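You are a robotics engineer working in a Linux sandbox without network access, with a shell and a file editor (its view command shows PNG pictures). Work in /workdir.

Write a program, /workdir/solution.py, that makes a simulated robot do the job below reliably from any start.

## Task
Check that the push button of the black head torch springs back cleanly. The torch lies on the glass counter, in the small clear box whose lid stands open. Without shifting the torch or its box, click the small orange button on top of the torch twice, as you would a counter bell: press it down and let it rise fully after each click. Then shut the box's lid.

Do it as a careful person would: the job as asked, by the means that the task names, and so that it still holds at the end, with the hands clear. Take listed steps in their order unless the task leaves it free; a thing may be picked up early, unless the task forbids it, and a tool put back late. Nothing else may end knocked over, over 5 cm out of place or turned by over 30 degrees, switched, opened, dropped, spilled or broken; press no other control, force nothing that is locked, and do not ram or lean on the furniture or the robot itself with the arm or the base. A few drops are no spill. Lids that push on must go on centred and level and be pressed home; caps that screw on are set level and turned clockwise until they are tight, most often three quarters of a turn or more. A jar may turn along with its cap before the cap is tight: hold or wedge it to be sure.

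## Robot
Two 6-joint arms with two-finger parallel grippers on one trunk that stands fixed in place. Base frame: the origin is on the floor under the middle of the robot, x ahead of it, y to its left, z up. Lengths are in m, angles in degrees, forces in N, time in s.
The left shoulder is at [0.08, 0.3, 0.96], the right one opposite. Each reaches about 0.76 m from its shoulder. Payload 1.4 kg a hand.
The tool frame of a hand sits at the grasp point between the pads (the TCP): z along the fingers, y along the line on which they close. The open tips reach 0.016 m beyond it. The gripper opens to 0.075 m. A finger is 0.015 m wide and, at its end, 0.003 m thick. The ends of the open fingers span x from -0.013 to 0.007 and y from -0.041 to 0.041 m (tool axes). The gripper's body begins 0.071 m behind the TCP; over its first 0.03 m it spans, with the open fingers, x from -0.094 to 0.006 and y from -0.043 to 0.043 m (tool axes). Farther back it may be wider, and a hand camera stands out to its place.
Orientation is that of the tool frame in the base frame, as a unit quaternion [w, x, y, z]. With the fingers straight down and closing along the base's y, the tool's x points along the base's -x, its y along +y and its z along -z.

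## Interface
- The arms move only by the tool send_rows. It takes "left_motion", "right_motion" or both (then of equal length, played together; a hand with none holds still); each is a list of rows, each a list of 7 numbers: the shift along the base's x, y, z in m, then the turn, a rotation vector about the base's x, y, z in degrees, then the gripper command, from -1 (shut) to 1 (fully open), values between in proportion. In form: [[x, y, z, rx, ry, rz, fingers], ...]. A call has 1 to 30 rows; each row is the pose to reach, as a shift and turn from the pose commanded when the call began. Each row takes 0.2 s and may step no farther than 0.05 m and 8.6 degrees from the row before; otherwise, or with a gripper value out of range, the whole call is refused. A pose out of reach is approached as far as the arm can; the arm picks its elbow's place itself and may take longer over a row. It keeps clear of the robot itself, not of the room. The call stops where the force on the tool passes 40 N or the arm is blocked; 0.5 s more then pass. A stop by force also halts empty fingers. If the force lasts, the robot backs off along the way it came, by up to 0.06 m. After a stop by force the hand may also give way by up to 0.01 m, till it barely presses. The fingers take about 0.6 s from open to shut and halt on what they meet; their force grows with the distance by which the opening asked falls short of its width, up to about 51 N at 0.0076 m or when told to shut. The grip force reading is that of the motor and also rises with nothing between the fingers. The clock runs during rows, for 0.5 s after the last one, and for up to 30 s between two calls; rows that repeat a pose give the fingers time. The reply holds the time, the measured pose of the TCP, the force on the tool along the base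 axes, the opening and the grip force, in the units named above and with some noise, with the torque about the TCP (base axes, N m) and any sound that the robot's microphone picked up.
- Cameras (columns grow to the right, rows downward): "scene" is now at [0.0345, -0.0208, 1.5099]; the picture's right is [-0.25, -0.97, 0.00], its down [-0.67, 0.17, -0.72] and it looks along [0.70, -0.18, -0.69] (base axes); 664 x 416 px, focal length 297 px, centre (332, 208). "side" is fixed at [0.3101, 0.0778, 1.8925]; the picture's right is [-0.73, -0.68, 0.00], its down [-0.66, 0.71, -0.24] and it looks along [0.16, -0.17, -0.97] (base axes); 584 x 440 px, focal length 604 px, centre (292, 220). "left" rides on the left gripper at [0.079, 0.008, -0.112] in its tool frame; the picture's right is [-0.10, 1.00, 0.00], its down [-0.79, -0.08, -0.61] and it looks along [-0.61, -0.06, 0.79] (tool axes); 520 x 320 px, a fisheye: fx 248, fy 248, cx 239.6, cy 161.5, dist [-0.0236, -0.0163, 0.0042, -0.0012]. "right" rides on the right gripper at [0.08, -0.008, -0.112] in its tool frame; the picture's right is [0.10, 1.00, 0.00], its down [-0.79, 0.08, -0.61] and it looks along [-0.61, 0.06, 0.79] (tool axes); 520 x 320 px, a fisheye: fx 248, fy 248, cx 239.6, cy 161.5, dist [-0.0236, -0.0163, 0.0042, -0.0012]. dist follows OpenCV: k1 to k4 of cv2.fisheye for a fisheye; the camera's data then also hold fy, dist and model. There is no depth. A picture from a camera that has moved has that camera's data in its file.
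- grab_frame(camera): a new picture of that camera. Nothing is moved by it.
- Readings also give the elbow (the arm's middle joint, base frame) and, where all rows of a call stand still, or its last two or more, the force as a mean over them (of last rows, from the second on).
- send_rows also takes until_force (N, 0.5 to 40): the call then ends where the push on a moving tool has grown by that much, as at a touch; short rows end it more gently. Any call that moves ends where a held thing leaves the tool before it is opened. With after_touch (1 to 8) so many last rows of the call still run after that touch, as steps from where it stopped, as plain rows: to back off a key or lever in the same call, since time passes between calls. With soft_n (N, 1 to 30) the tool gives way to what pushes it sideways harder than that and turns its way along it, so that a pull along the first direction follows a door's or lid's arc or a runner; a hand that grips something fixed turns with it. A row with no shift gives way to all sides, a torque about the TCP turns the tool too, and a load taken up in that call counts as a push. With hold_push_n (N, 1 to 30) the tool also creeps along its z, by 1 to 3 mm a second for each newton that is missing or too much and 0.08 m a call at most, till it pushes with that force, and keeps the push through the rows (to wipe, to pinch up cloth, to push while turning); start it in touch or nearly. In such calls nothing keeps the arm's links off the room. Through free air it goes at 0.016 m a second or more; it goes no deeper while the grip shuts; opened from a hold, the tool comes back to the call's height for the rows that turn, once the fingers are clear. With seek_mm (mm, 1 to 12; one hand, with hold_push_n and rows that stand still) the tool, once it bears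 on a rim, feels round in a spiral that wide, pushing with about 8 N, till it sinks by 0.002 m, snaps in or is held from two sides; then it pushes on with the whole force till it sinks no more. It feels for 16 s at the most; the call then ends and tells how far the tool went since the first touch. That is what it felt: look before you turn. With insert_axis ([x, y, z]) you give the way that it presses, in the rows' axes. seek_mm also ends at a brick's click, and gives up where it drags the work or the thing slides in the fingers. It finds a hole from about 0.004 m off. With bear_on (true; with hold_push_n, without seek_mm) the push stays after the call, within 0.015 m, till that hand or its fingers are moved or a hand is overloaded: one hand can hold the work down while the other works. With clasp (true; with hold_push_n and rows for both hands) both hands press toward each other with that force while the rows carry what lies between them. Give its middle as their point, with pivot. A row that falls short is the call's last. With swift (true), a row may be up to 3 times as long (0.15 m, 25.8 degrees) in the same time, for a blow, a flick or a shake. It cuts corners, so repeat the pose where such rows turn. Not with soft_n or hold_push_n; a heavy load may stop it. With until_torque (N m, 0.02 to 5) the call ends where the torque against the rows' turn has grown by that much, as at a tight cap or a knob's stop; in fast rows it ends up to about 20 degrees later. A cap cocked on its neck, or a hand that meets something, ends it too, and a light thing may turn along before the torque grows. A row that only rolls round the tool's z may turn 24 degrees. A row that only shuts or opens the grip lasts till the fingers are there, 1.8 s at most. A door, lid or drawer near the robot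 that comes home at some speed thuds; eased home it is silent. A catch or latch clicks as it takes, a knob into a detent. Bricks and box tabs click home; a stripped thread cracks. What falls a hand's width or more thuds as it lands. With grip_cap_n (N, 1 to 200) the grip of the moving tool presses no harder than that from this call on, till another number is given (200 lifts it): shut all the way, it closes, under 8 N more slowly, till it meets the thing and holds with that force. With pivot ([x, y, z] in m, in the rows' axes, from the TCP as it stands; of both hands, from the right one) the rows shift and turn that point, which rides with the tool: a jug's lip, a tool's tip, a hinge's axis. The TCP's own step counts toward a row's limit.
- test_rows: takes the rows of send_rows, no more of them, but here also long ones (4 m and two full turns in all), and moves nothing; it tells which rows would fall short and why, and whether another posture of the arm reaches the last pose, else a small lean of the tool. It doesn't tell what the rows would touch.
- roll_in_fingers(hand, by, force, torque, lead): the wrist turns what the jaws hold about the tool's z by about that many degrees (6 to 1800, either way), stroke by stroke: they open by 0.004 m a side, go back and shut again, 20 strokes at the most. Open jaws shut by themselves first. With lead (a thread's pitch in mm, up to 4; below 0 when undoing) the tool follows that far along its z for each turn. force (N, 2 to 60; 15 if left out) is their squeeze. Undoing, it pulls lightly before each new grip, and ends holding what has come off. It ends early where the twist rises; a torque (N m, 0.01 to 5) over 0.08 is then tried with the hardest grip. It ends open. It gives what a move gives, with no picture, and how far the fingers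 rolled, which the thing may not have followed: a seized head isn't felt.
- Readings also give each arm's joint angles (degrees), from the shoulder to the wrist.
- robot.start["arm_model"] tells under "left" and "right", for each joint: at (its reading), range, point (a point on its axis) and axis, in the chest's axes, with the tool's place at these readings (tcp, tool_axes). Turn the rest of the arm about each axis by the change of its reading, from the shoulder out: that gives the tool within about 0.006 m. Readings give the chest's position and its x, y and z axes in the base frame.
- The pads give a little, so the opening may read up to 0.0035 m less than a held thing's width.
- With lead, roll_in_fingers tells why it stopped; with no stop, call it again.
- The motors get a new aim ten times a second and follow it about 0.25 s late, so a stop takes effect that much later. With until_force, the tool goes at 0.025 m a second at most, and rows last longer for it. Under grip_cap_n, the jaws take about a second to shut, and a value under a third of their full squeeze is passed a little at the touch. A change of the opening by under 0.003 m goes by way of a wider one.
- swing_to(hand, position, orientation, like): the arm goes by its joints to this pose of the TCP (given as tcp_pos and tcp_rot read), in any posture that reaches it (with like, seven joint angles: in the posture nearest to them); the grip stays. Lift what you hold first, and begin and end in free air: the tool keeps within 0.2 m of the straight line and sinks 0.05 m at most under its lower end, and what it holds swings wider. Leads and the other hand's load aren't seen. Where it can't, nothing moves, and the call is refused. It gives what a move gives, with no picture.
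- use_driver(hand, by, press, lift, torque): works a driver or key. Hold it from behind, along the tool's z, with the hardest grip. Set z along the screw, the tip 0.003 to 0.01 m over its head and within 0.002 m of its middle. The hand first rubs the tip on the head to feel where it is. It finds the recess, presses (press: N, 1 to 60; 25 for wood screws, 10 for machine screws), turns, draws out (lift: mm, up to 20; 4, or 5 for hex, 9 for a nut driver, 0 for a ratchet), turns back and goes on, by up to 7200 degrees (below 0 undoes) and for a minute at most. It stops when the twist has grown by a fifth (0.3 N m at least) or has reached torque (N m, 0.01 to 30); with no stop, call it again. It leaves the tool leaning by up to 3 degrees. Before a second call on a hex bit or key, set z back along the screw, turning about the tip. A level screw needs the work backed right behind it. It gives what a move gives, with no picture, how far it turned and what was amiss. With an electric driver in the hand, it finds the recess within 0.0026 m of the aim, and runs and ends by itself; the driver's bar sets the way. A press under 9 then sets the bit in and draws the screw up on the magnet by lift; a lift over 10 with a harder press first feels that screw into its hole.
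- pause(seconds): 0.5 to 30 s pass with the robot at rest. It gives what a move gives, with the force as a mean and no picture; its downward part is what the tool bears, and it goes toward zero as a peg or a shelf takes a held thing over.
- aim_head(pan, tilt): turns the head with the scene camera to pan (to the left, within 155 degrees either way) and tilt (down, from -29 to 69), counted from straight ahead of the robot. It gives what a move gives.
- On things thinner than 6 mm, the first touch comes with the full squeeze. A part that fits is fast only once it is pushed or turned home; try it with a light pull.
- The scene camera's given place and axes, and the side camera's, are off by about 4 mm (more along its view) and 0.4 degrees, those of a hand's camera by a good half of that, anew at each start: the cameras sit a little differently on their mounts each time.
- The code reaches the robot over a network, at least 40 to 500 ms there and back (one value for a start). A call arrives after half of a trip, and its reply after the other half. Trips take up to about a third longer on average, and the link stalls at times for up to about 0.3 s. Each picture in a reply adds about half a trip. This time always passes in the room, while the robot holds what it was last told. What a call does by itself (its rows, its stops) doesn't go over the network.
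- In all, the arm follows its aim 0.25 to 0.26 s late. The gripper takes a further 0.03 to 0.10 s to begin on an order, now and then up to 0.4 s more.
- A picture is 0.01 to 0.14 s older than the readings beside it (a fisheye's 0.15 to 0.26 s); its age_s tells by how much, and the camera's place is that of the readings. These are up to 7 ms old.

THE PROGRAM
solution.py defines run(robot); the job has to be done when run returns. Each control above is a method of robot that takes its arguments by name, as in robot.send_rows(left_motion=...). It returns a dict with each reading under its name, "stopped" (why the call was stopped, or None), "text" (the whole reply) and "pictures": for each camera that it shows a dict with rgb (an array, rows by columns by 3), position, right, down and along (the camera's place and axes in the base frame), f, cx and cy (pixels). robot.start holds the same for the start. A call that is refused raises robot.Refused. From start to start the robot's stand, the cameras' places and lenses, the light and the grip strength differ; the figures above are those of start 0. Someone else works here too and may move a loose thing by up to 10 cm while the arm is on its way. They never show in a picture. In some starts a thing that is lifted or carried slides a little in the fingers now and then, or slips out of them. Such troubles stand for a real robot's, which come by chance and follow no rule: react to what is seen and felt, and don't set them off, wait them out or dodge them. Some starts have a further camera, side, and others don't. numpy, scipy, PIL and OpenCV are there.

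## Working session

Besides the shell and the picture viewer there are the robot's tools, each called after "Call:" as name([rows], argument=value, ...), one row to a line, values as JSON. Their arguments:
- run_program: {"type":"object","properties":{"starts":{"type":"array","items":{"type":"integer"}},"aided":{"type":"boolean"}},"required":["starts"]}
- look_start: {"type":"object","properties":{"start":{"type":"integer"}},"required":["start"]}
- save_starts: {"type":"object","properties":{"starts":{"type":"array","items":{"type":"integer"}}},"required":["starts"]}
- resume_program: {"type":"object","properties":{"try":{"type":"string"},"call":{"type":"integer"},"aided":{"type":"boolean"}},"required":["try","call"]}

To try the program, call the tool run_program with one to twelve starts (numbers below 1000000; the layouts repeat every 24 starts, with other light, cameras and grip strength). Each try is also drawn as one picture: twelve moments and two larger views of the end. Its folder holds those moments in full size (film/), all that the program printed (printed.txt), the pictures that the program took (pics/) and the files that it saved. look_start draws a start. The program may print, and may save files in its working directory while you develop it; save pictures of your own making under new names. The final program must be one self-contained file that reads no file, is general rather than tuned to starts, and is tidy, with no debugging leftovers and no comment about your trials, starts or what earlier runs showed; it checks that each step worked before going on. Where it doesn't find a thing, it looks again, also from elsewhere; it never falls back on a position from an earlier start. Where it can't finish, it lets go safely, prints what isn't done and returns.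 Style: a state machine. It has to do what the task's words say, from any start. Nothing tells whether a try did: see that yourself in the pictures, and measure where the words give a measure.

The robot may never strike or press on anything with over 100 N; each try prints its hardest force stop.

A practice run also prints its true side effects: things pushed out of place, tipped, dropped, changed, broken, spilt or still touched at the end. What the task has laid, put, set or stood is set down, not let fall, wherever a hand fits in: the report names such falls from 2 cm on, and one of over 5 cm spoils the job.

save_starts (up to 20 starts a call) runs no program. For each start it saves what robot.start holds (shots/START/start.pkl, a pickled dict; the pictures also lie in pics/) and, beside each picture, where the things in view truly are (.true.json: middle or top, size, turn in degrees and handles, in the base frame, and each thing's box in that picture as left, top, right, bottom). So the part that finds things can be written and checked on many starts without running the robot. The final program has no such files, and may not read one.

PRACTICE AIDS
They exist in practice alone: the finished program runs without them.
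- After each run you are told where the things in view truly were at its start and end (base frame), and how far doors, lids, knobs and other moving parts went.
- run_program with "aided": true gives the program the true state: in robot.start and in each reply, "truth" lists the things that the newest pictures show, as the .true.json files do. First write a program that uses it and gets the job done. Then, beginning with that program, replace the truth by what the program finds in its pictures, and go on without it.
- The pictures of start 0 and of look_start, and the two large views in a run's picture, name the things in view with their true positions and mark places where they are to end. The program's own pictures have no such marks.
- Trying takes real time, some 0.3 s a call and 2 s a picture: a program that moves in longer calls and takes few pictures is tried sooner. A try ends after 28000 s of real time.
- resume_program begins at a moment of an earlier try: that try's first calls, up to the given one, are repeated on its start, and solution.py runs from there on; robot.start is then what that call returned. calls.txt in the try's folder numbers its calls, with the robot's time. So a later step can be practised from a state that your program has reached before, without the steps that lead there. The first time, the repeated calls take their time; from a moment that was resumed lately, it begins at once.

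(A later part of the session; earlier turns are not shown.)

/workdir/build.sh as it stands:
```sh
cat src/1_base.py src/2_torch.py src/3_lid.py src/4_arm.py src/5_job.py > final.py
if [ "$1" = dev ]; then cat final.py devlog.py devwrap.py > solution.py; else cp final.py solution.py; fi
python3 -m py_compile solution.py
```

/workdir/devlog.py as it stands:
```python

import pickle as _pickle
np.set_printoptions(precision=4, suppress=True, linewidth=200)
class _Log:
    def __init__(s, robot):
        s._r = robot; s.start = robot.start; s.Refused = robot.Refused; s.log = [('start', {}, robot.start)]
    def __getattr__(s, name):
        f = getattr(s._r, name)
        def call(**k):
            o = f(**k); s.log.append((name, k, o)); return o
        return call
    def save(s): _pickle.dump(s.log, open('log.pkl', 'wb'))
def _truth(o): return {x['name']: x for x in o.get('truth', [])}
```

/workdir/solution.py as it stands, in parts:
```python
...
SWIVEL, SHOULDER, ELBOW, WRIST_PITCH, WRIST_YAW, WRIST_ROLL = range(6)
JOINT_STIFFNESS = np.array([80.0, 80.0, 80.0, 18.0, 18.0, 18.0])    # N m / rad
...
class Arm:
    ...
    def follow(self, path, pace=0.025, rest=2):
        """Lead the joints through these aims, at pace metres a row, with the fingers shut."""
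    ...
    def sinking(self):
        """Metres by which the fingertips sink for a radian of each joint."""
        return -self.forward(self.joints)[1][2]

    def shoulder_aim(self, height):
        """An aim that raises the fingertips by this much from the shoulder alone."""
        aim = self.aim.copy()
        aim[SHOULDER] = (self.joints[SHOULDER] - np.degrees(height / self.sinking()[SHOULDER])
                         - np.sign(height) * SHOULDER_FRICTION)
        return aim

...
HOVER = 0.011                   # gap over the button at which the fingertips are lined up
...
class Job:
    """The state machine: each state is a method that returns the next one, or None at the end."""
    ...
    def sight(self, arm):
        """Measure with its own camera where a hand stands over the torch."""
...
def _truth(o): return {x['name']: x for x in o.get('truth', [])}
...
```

```bash
cd /workdir; ls runs/012*; cat runs/012*/printed.txt | head -150
```

```text
runs/012_start1:
calls.txt
film
film.png
log.pkl
pics
printed.txt
solution.py

runs/012_start9:
calls.txt
film
film.png
log.pkl
pics
printed.txt
solution.py
head [0.0048 0.0097 0.0005] 0.5207532780051529 0.688
heading -26.9059943384826 lean 45
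far m1.00 seen [ 1.9 -9.8 16.5] [-0.7 -3.6 -1.4] edge [  5.02  21.23 113.29] [0.594, 0.02, 0.923]
heading -26.9059943384826 lean 40
mid m1.00 seen [  0.5 -10.7  15.2] [-0.6 -3.7 -1.6] edge [ 0.68  3.78 68.58] [0.594, 0.02, 0.923]
near m0.94 seen [ -3.8 -11.3  16.3] [-0.3 -3.3 -1.5] edge [ 1.25  0.73 12.1 ] [0.594, 0.02, 0.923]
hover m0.93 seen [ -3.7 -11.5  16.5] [-0.6 -3.4 -1.5] edge [ 0.46  0.   11.21] [0.594, 0.02, 0.923]
TAP 2 err [ 0.24 -0.6  -0.08  0.19  0.35  0.37]
   touch m0.90 seen [ -3.9 -11.4  15. ] [-0.5 -3.4 -1.6] edge [-0.13 -0.03  4.5 ] [0.594, 0.02, 0.923]
       None [583.    7.9 960.2] [ 0.04  1.01 -0.38  0.39 -0.05  0.17]
   press m0.94 seen [ -4.4 -11.2  14.6] [-0.7 -3.7 -1.6] edge [-3.22  1.28 -6.19] [0.594, 0.02, 0.923]
       click [580.2   9.5 949.1] [ 0.04  1.24 -0.29  1.02  0.1  -0.01]
    heard None 22.1
   after m0.96 seen [ -2.9 -12.1  16.8] [-0.3 -3.5 -1.3] edge [-1.57  0.22  7.64] [0.595, 0.019, 0.923]
calls 4
   al0 m0.92 seen [ -2.9 -11.9  16.6] [-0.2 -3.3 -1.3] edge [-0.62 -0.09  9.62] [0.595, 0.019, 0.923]
TAP 3 err [ 0.04 -0.78 -0.18  0.12 -0.15 -0.03]
   touch m0.90 seen [ -3.  -11.8  15. ] [-0.6 -3.4 -1.4] edge [-0.62 -0.85  2.2 ] [0.595, 0.019, 0.923]
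       None [583.2   6.7 958.1] [ 0.04  0.55 -0.08  0.12  0.05 -0.03]
   press m0.92 seen [ -3.4 -11.3  13.9] [-0.9 -3.7 -1.4] edge [-3.17  0.53 -6.1 ] [0.595, 0.019, 0.923]
       click [581.    8.2 948.7] [ 0.04  1.2   0.41  1.26  0.21 -0.3 ]
    heard None 34.8
   after m0.85 seen [ -1.9 -11.8  16.8] [ 0.4 -3.7 -1.2] edge [-1.79 -0.17  6.01] [0.595, 0.019, 0.923]
calls 7
   al0 m0.74 seen [ -1.1 -12.   15.9] [-0.4 -3.6 -1.4] edge [-0.09  0.49 12.13] [0.595, 0.019, 0.923]
TAP 4 err [-0.16 -0.74 -0.28  0.45 -0.01 -0.03]
   touch m0.90 seen [ -2.6 -12.2  15.3] [ 0.1 -3.3 -1.2] edge [1.29 1.25 3.5 ] [0.595, 0.019, 0.923]
       None [586.    8.8 959.9] [ 0.04  0.8  -0.08  0.25 -0.11 -0.03]
   press m0.92 seen [ -2.5 -11.8  13.4] [-1.  -3.7 -1.4] edge [-1.17  1.91 -5.4 ] [0.595, 0.019, 0.923]
       click [583.9   9.4 948.7] [-0.06  1.66  0.91  2.02  0.24 -0.29]
    heard None 54.1
   after m0.74 seen [  0.4 -12.5  16.3] [-0.5 -3.7 -1.3] edge [-3.4   2.66  3.54] [0.597, 0.017, 0.923]
calls 2
   al0 m0.82 seen [  3.  -11.6  14.2] [-1.3 -4.4 -1.9] edge [-1.95 -1.12 14.5 ] [0.597, 0.017, 0.923]
calls 2
   al1 m0.79 seen [  2.1 -12.2  14.9] [-0.8 -4.1 -1.8] edge [ 0.96  0.61 15.34] [0.597, 0.017, 0.923]
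TAP 5 err [-0.06 -0.69  0.02 -0.16  0.18 -0.03]
   touch m0.76 seen [ -0.3 -13.1  14.7] [-0.3 -3.5 -1.3] edge [ 2.67  2.13 -0.47] [0.597, 0.017, 0.923]
       None [589.6   8.7 955.2] [ 0.04  0.71 -0.48  0.24 -0.12 -0.03]
   press m0.76 seen [ -0.5 -13.1  12.7] [-0.2 -3.5 -1.4] edge [ 1.7   2.75 -4.94] [0.597, 0.017, 0.923]
       click [588.9   8.9 948.7] [-0.06  2.2   1.02  2.69  0.52 -0.49]
    heard None 79.0
   after m0.84 seen [  2.3 -13.4  16. ] [-0.7 -3.9 -1.4] edge [0.88 2.6  4.71] [0.598, 0.016, 0.923]
calls 1
   al0 m0.85 seen [  1.8 -13.8  16. ] [-0.7 -3.8 -1.3] edge [0.73 0.93 7.2 ] [0.598, 0.016, 0.923]
TAP 3 err [ 0.04 -1.07 -0.18 -0.01 -0.28 -0.03]
   touch m0.88 seen [  2.9 -13.1  14.1] [-0.9 -4.  -1.6] edge [ 0.19 -0.88  5.79] [0.598, 0.016, 0.923]
       None [589.9   5.4 960.7] [ 0.04  1.01 -0.48  0.59  0.12  0.07]
   press m0.72 seen [  0.7 -14.   13.8] [-0.5 -3.6 -1.4] edge [-0.65  0.86 -4.92] [0.598, 0.016, 0.923]
       click [587.4   6.1 949.8] [-0.06  1.36  0.51  1.46  0.35 -0.2 ]
    heard None 90.9
   after m0.96 seen [  2.2 -14.2  16.4] [-0.6 -3.7 -1.3] edge [0.3  0.48 8.02] [0.599, 0.016, 0.923]
TAP 5 err [-0.06 -0.97 -0.18  0.09  0.02  0.07]
   touch m0.95 seen [  2.3 -14.2  14.8] [-0.7 -3.7 -1.3] edge [0.48 0.19 6.15] [0.599, 0.016, 0.923]
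       None [589.8   5.7 962.2] [ 0.04  1.19 -0.38  0.49  0.02  0.07]
   press m0.90 seen [  3.4 -14.5  14. ] [-1.6 -1.7 -1.1] edge [-1.91  1.09 -5.96] [0.6, 0.015, 0.923]
       click [588.7   5.7 948.6] [-0.06  1.98  1.21  2.81  0.49 -0.49]
    heard None 99.7
   after m1.00 seen [  5.6 -16.4  16.4] [-0.9 -3.7 -1.2] edge [-3.25  2.08  7.15] [0.602, 0.014, 0.923]
head [ 0.0055  0.0042 -0.0007] -0.15284566884554895 0.6923076923076923
heading -27.488777457790295 lean 25
far m0.93 seen [-1.  -0.5 -1.4] [-0.2  0.8 -0. ] edge [  0.16   9.67 126.08] [0.494, 0.07, 0.923]
heading -27.488777457790295 lean 15
mid m0.99 seen [-0.8  0.  -0.2] [-0.5  0.9  0. ] edge [ 2.36  0.69 61.12] [0.494, 0.07, 0.923]
near m1.00 seen [-0.  -0.1  0.2] [-0.5  0.8  0.1] edge [ 0.22  0.95 19.49] [0.494, 0.07, 0.923]
hover m1.00 seen [-0.3 -0.2  0.4] [-0.5  1.1  0.2] edge [-0.55  0.08 10.6 ] [0.494, 0.07, 0.923]
TAP 2 err [ 0.05 -0.53 -0.14  0.02  0.32  0.23]
   touch m1.00 seen [-0.3 -0.3 -0.1] [-0.4  1.1  0.1] edge [0.48 0.52 3.06] [0.494, 0.07, 0.923]
       None [488.6  67.4 946.3] [ 0.05  1.01 -0.34  0.22  0.02 -0.07]
   press m1.00 seen [ 0.1  0.1 -0.2] [-0.3  1.1  0.2] edge [-0.99  1.51 -4.09] [0.494, 0.07, 0.923]
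       click [487.   68.5 938.7] [ 0.05  0.97 -0.09  0.5   0.22 -0.14]
    heard None 17.5
   after m0.99 seen [-0.  -0.5  0.7] [-0.6  1.1  0.1] edge [ 0.17  0.64 10.41] [0.494, 0.07, 0.923]
TAP 3 err [ 0.05 -0.87  0.16 -0.18 -0.08 -0.07]
   touch m1.00 seen [-0.1 -0.6 -0.1] [-0.3  1.1  0.2] edge [0.67 0.48 3.02] [0.494, 0.07, 0.923]
       None [488.6  67.2 946.1] [ 0.05  1.08 -0.34  0.32 -0.08 -0.07]
   press m0.99 seen [ 0.6  0.3 -0.6] [-0.3  1.2  0.2] edge [-1.51  1.3  -3.94] [0.494, 0.07, 0.923]
       click [486.9  68.9 938.6] [ 0.05  1.38  0.13  0.59  0.26 -0.18]
    heard None 23.9
   after m1.00 seen [0.7 0.5 0.4] [-0.7  1.1  0.3] edge [-0.08  0.58  9.17] [0.494, 0.07, 0.923]
TAP 4 err [ 0.15 -0.9  -0.04 -0.08 -0.08 -0.07]
   touch m1.00 seen [ 0.5 -0.1 -0.1] [-0.5  1.2  0.2] edge [-1.2   1.16  0.57] [0.494, 0.07, 0.923]
       None [487.4  68.1 943.1] [ 0.05  0.73 -0.24 -0.08 -0.08 -0.07]
   press m0.99 seen [ 0.4  0.1 -0.4] [-0.1  1.1  0.2] edge [-1.39  1.46 -4.15] [0.494, 0.07, 0.923]
       click [487.2  68.7 938.4] [ 0.05  1.26  0.95  0.37  0.41 -0.21]
    heard None 30.3
   after m0.99 seen [ 0.7 -0.5  0.5] [-0.7  1.1  0.2] edge [-0.47  0.64  9.16] [0.494, 0.07, 0.923]
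TAP 5 err [ 0.05 -0.95 -0.04 -0.08 -0.08 -0.07]
   touch m0.99 seen [ 0.4 -0.8 -0.1] [-0.4  1.1  0.1] edge [-0.59  0.88 -0.32] [0.494, 0.07, 0.923]
       None [488.2  67.6 942.6] [ 0.05  0.63 -0.34  0.22 -0.08 -0.17]
   press m1.00 seen [ 0.4 -0.2 -0.9] [-0.   1.2  0.2] edge [-0.93  0.95 -4.05] [0.494, 0.07, 0.923]
       click [487.4  67.9 938. ] [-0.05  1.59  1.07  0.76  0.56 -0.24]
    heard None 36.9
   after m1.00 seen [ 0.7 -0.5  0.4] [-0.5  1.   0.1] edge [-1.6   1.01  7.55] [0.494, 0.069, 0.923]
calls 2
   al0 m1.00 seen [ 0.6 -0.5  0.3] [-0.5  1.   0.2] edge [ 0.11  0.16 12.74] [0.494, 0.069, 0.923]
TAP 3 err [ 0.05 -0.35 -0.44  0.3  -0.23 -0.17]
   touch m1.00 seen [ 0.3 -0.9 -0.4] [-0.4  1.1  0.2] edge [0.18 0.18 4.07] [0.494, 0.069, 0.923]
       None [488.8  66.2 947. ] [-0.05  0.77  0.06 -0.1  -0.23 -0.07]
   press m0.99 seen [ 0.9 -0.1 -0.6] [-0.3  1.2  0.2] edge [-1.9   1.   -2.84] [0.494, 0.069, 0.923]
       None [487.   67.9 939.6] [ 0.05  1.27  0.24  0.6   0.11 -0.08]
    heard None 45.5
   after m1.00 seen [ 0.7 -0.7  0.6] [-0.5  1.1  0.2] edge [ 0.01 -0.15 13.21] [0.494, 0.069, 0.923]
TAP 5 err [ 0.05 -0.71  0.16 -0.1  -0.13 -0.07]
   touch m1.00 seen [ 1.  -0.3 -0.3] [-0.3  1.2  0.2] edge [-0.8   0.15 -1.19] [0.494, 0.069, 0.923]
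       None [488.4  67.  941.8] [ 0.05  0.42 -0.04 -0.1  -0.13 -0.07]
   press m1.00 seen [ 0.6 -0.3 -0.7] [-0.1  1.2  0.2] edge [-0.51  0.15 -4.2 ] [0.494, 0.069, 0.923]
       click [487.7  66.9 938.2] [-0.05  1.59  1.28  0.79  0.51 -0.25]
    heard None 52.3
   after m0.99 seen [1.2 0.1 0.5] [-0.7  1.1  0.3] edge [ 0.25 -0.48 10.44] [0.494, 0.069, 0.923]
```

```bash
cd /workdir; python3 - <<'E'
import json,glob,pickle
for s in range(40):
    f=glob.glob(f'shots/{s}/pics/*scene*.true.json')
    t=json.load(open(f[0]))
    t=t if isinstance(t,list) else t.get('things',t)
    st=pickle.load(open(f'shots/{s}/start.pkl','rb'))
    print(s,[ (x['name'],x.get('centre'),x.get('turn')) for x in t if x['name']=='head torch'],'side' in st['pictures'])
E
cat runs/013_start1/printed.txt
```

```text
0 [('head torch', [0.544, -0.03, 0.923], None)] True
1 [('head torch', [0.594, 0.02, 0.923], None)] True
2 [('head torch', [0.544, 0.02, 0.923], None)] True
3 [('head torch', [0.544, -0.03, 0.923], None)] True
4 [('head torch', [0.594, 0.02, 0.923], None)] True
5 [('head torch', [0.544, 0.02, 0.923], None)] True
6 [('head torch', [0.594, 0.02, 0.923], None)] True
7 [('head torch', [0.544, 0.02, 0.923], None)] True
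8 [('head torch', [0.594, 0.02, 0.923], None)] True
9 [('head torch', [0.494, 0.07, 0.923], None)] True
10 [('head torch', [0.594, 0.02, 0.923], None)] True
11 [('head torch', [0.544, 0.02, 0.923], None)] True
12 [('head torch', [0.494, 0.07, 0.923], None)] True
13 [('head torch', [0.494, 0.02, 0.923], None)] True
14 [('head torch', [0.544, 0.02, 0.923], None)] True
15 [('head torch', [0.544, 0.02, 0.923], None)] True
16 [('head torch', [0.494, -0.03, 0.923], None)] True
17 [('head torch', [0.494, 0.02, 0.923], None)] True
18 [('head torch', [0.544, 0.02, 0.923], None)] True
19 [('head torch', [0.544, 0.02, 0.923], None)] True
20 [('head torch', [0.544, 0.02, 0.923], None)] True
21 [('head torch', [0.494, 0.02, 0.923], None)] True
22 [('head torch', [0.494, 0.02, 0.923], None)] True
23 [('head torch', [0.494, 0.02, 0.923], None)] True
24 [('head torch', [0.544, -0.03, 0.923], None)] True
25 [('head torch', [0.594, 0.02, 0.923], None)] True
26 [('head torch', [0.544, 0.02, 0.923], None)] True
27 [('head torch', [0.544, -0.03, 0.923], None)] True
28 [('head torch', [0.594, 0.02, 0.923], None)] True
29 [('head torch', [0.544, 0.02, 0.923], None)] True
30 [('head torch', [0.594, 0.02, 0.923], None)] True
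31 [('head torch', [0.544, 0.02, 0.923], None)] True
32 [('head torch', [0.594, 0.02, 0.923], None)] True
33 [('head torch', [0.494, 0.07, 0.923], None)] True
34 [('head torch', [0.594, 0.02, 0.923], None)] True
35 [('head torch', [0.544, 0.02, 0.923], None)] True
36 [('head torch', [0.494, 0.07, 0.923], None)] True
37 [('head torch', [0.494, 0.02, 0.923], None)] True
38 [('head torch', [0.544, 0.02, 0.923], None)] True
39 [('head torch', [0.544, 0.02, 0.923], None)] True
SURVEY
APPROACH
      move 2 l t4.1 [307.5 299.3 985.1] [-0.  -0.5 -0.3  0.1  0.  -0.1]   [0.594, 0.02, 0.923] 105.0
      move 3 l t8.5 [ 590.4   32.5 1068.5] [ 0.1  1.2 -1.5  0.6 -0.3  0.5]   [0.594, 0.02, 0.923] 105.0
  sight left m1.00 edge [  6.   21.8 110.4] torch [583.8  10.9 958.1] yaw-1.5 glow1.28 [0. 0. 0.] [0.594, 0.02, 0.923]
      move 5 l t11.4 [ 583.7   12.2 1024.5] [ 0.2  0.6  0.1  0.   0.2 -0.1]  -0.0 [0.594, 0.02, 0.923] 105.0
  sight left m1.00 edge [-1.5  2.7 66.9] torch [585.2   9.4 957.6] yaw-1.5 glow1.24 [0. 0. 0.] [0.594, 0.02, 0.923]
      move 7 l t13.7 [585.   10.5 989.1] [ 0.2  1.  -0.8  0.5  0.4 -0.2]  -0.0 [0.594, 0.02, 0.923] 105.0
  sight left m0.92 edge [-0.9  1.8 33.2] torch [585.9   8.7 956. ] yaw-1.7 glow1.32 [0. 0. 0.] [0.594, 0.02, 0.923]
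  sight left m0.92 edge [ 0.4  2.  34.8] torch [584.6   8.5 954.4] yaw-1.6 glow1.32 [0.7 1.8 0.9] [0.594, 0.02, 0.923]
LINE_UP
      move 10 l t16.5 [585.5   9.5 970.3] [ 0.1  1.  -0.3  0.2  0.1  0. ]  -0.0 [0.594, 0.02, 0.923] 105.0
  sight left m0.93 edge [ 0.   0.9 17.1] torch [585.4   8.6 953.2] yaw-1.9 glow1.42 [0.7 1.8 0.9] [0.594, 0.02, 0.923]
PRESS
      move 12 l t18.7 [585.6  10.5 950.5] [ 0.   1.1 -1.3  0.9 -0.1  0. ]  0.0005 [0.594, 0.02, 0.923] 105.0
      move 13 l t20.1 [585.   11.7 950.5] [ 0.1  1.2 -0.7  0.6  0.1 -0.1] click -0.0 [0.594, 0.02, 0.923] 105.0
      move 14 l t22.0 [584.7  11.6 966.9] [ 0.1 -0.7 -0.5  0.   0.   0. ]  -0.0 [0.594, 0.02, 0.923] 105.0
CHECK_CLICK
  sight left m0.87 edge [-1.8  1.7 12.5] torch [586.5   9.7 954.3] yaw-1.8 glow3.06 [0.7 1.8 0.9] [0.594, 0.02, 0.923]
LINE_UP
      move 16 l t23.5 [587.4   9.4 972.4] [ 0.1 -0.5 -0.3  0.1 -0.   0.2]  -0.0 [0.594, 0.02, 0.923] 105.0
      move 17 l t24.7 [586.8   9.3 971.3] [ 0.1 -0.5 -0.4  0.2 -0.   0.2]  -0.0 [0.594, 0.02, 0.923] 105.0
  sight left m0.94 edge [ 0.6  0.1 17. ] torch [586.1   9.2 954.3] yaw-1.9 glow3.06 [0.7 1.8 0.9] [0.594, 0.02, 0.923]
PRESS
      move 19 l t27.5 [587.7  10.  952.5] [ 0.1  0.4  0.4 -0.1  0.   0. ]  -0.0 [0.594, 0.02, 0.923] 105.0
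      move 20 l t28.8 [587.    9.  950.3] [-0.1  0.6  0.3  0.4  0.  -0.1]  0.0002 [0.594, 0.02, 0.923] 105.0
      move 21 l t30.1 [587.   10.  949.9] [ 0.   0.6  1.   0.2  0.2 -0.1] click -0.0 [0.594, 0.02, 0.923] 105.0
      move 22 l t32.1 [586.4   9.8 956.2] [ 0.  -1.3  0.  -0.1  0.1  0. ] click -0.0 [0.594, 0.019, 0.923] 105.0
CHECK_CLICK
  sight left m0.79 edge [-1.   0.3  2.2] torch [587.4   9.5 954.1] yaw-2.0 glow1.50 [0.7 1.8 0.9] [0.594, 0.019, 0.923]
      move 24 l t37.3 [587.3   9.3 964.4] [ 0.  -1.6  1.2 -0.7  0.   0. ]  -0.0 [0.594, 0.019, 0.923] 105.0
  sight left m0.99 edge [ 0.5 -0.1  9.7] torch [586.7   9.4 954.7] yaw-2.0 glow1.45 [0.7 1.8 0.9] [0.594, 0.019, 0.923]
SURVEY
      move 26 l t39.9 [ 578.    13.4 1069. ] [-0.1 -1.1  0.9 -0.5 -0.2  0. ]  -0.0 [0.594, 0.019, 0.923] 105.0
      move 27 l t43.8 [309.4 299.2 987.6] [ 0.1 -0.4  0.2  0.1  0.3 -0.1]  -0.0 [0.594, 0.019, 0.923] 105.0
REACH_LID
      move 29 r t47.8 [ 306.7 -300.3  983.4] [ 0.1 -0.5 -0.6  0.4  0.1  0. ]  -0.0 [0.594, 0.019, 0.923] 105.0
      move 30 r t52.9 [ 592.2   28.3 1089.9] [ 0.2  0.3  0.1 -0.   0.3  0.5]  -0.0 [0.594, 0.019, 0.923] 105.0
  sight right m0.99 edge [  4.1   6.1 138.3] torch [588.3  22.1 951.6] yaw1.5 glow2.57 [0. 0. 0.] [0.594, 0.019, 0.923]
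      move 32 r t56.2 [ 602.5 -116.5 1078.4] [-0.2 -1.6  1.7 -1.  -0.7 -0.1]  -0.0 [0.594, 0.019, 0.923] 105.0
PUSH_LID
      move 34 r t59.0 [ 599.3  -88.9 1005.6] [ 0.3 -0.9  0.   0.2  0.4  0.3]  -0.0 [0.594, 0.019, 0.923] 105.0
      move 35 r t63.4 [594.6  35.9 998.1] [ 0.2  0.7  0.8 -0.9  0.4  0.4]  -0.0 [0.594, 0.02, 0.923] 26.3
      move 36 r t64.9 [594.7  40.8 992.9] [ 0.3  0.7  0.8 -1.   0.2  0.5]  -0.0 [0.594, 0.02, 0.923] 21.1
      move 37 r t66.3 [595.4  41.8 987.5] [ 0.2  0.5  1.  -0.9  0.2  0.4]  -0.0 [0.594, 0.02, 0.923] 17.2
      move 38 r t67.7 [594.7  41.7 980.8] [ 0.2  0.6  0.4 -0.5  0.2  0.4]  -0.0 [0.594, 0.02, 0.923] 11.9
      move 39 r t69.1 [594.5  41.9 976.9] [ 0.2  0.7  0.6 -0.8  0.2  0.4]  -0.0 [0.594, 0.02, 0.923] 9.0
      move 40 r t70.5 [594.8  42.6 972.2] [ 0.1  0.6  0.7 -0.8  0.2  0.4]  -0.0 [0.594, 0.02, 0.923] 5.1
      move 41 r t71.9 [594.6  42.6 965.9] [ 0.1  0.6  0.5 -0.6  0.2  0.4] click -0.0 [0.594, 0.02, 0.923] -0.0
      move 42 r t74.1 [ 585.3   37.6 1074.1] [ 0.2 -0.7  0.3 -0.5  0.1  0.2]  -0.0 [0.594, 0.02, 0.923] -0.0
      move 43 r t77.9 [ 309.2 -297.4  987.7] [-0.5 -0.7  0.7 -0.2  0.1 -0.5]  -0.0 [0.594, 0.02, 0.923] -0.0
CHECK_LID
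  lid angle 0
Done: the button was clicked twice and the lid is shut.
```

```bash
cd /workdir; cat > exp11.py <<'E'

PLAN=[(2,4.5,1),(2,4.5,0),(3,4.5,1),(3,4.5,0),(1,4.5,1),(1,4.5,0),(2,3.5,0),(2,5.5,0)]
def _press(self):
    arm=self.left
    if not hasattr(self,'n'): self.n=0
    down,F,split=PLAN[self.n]; self.n+=1
    hover=arm.joints
    touch=hover.copy(); touch[SHOULDER]=arm.shoulder_aim(-self.edge[2]-.0025)[SHOULDER]
    start=hover.copy(); start[SHOULDER]=arm.aim[SHOULDER]
    pressed=touch+np.degrees(arm.sinking()*F/JOINT_STIFFNESS)
    lifted=hover.copy(); lifted[SHOULDER]=arm.shoulder_aim(max(HOVER+.004-self.edge[2],.001))[SHOULDER]
    g0=self.glow; e0=self.edge.copy(); c0=_truth(arm.reading).get('head torch',{}).get('centre')
    way=list(np.linspace(start,touch,down+1)[1:])+[pressed,pressed]
    if split:
        arm.follow(way,pace=.048,rest=0); h=str(arm.reading.get('heard')); 
        arm.follow([lifted],pace=.048); h+='/'+str(arm.reading.get('heard'))
    else:
        arm.follow(way+[lifted],pace=.048); h=str(arm.reading.get('heard'))
    self.sight(arm)
    print('TAP',down,F,split,h,'glow %.2f -> %.2f'%(g0,self.glow),'edge',(e0*1e3).round(1),(self.edge*1e3).round(1),c0,_truth(arm.reading).get('head torch',{}).get('centre'))
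    return self.line_up if self.n<len(PLAN) else None
_press.__name__='press'
Job.press=_press
E
sh build.sh dev; cat exp11.py >> solution.py
```

```text
(no output)
```

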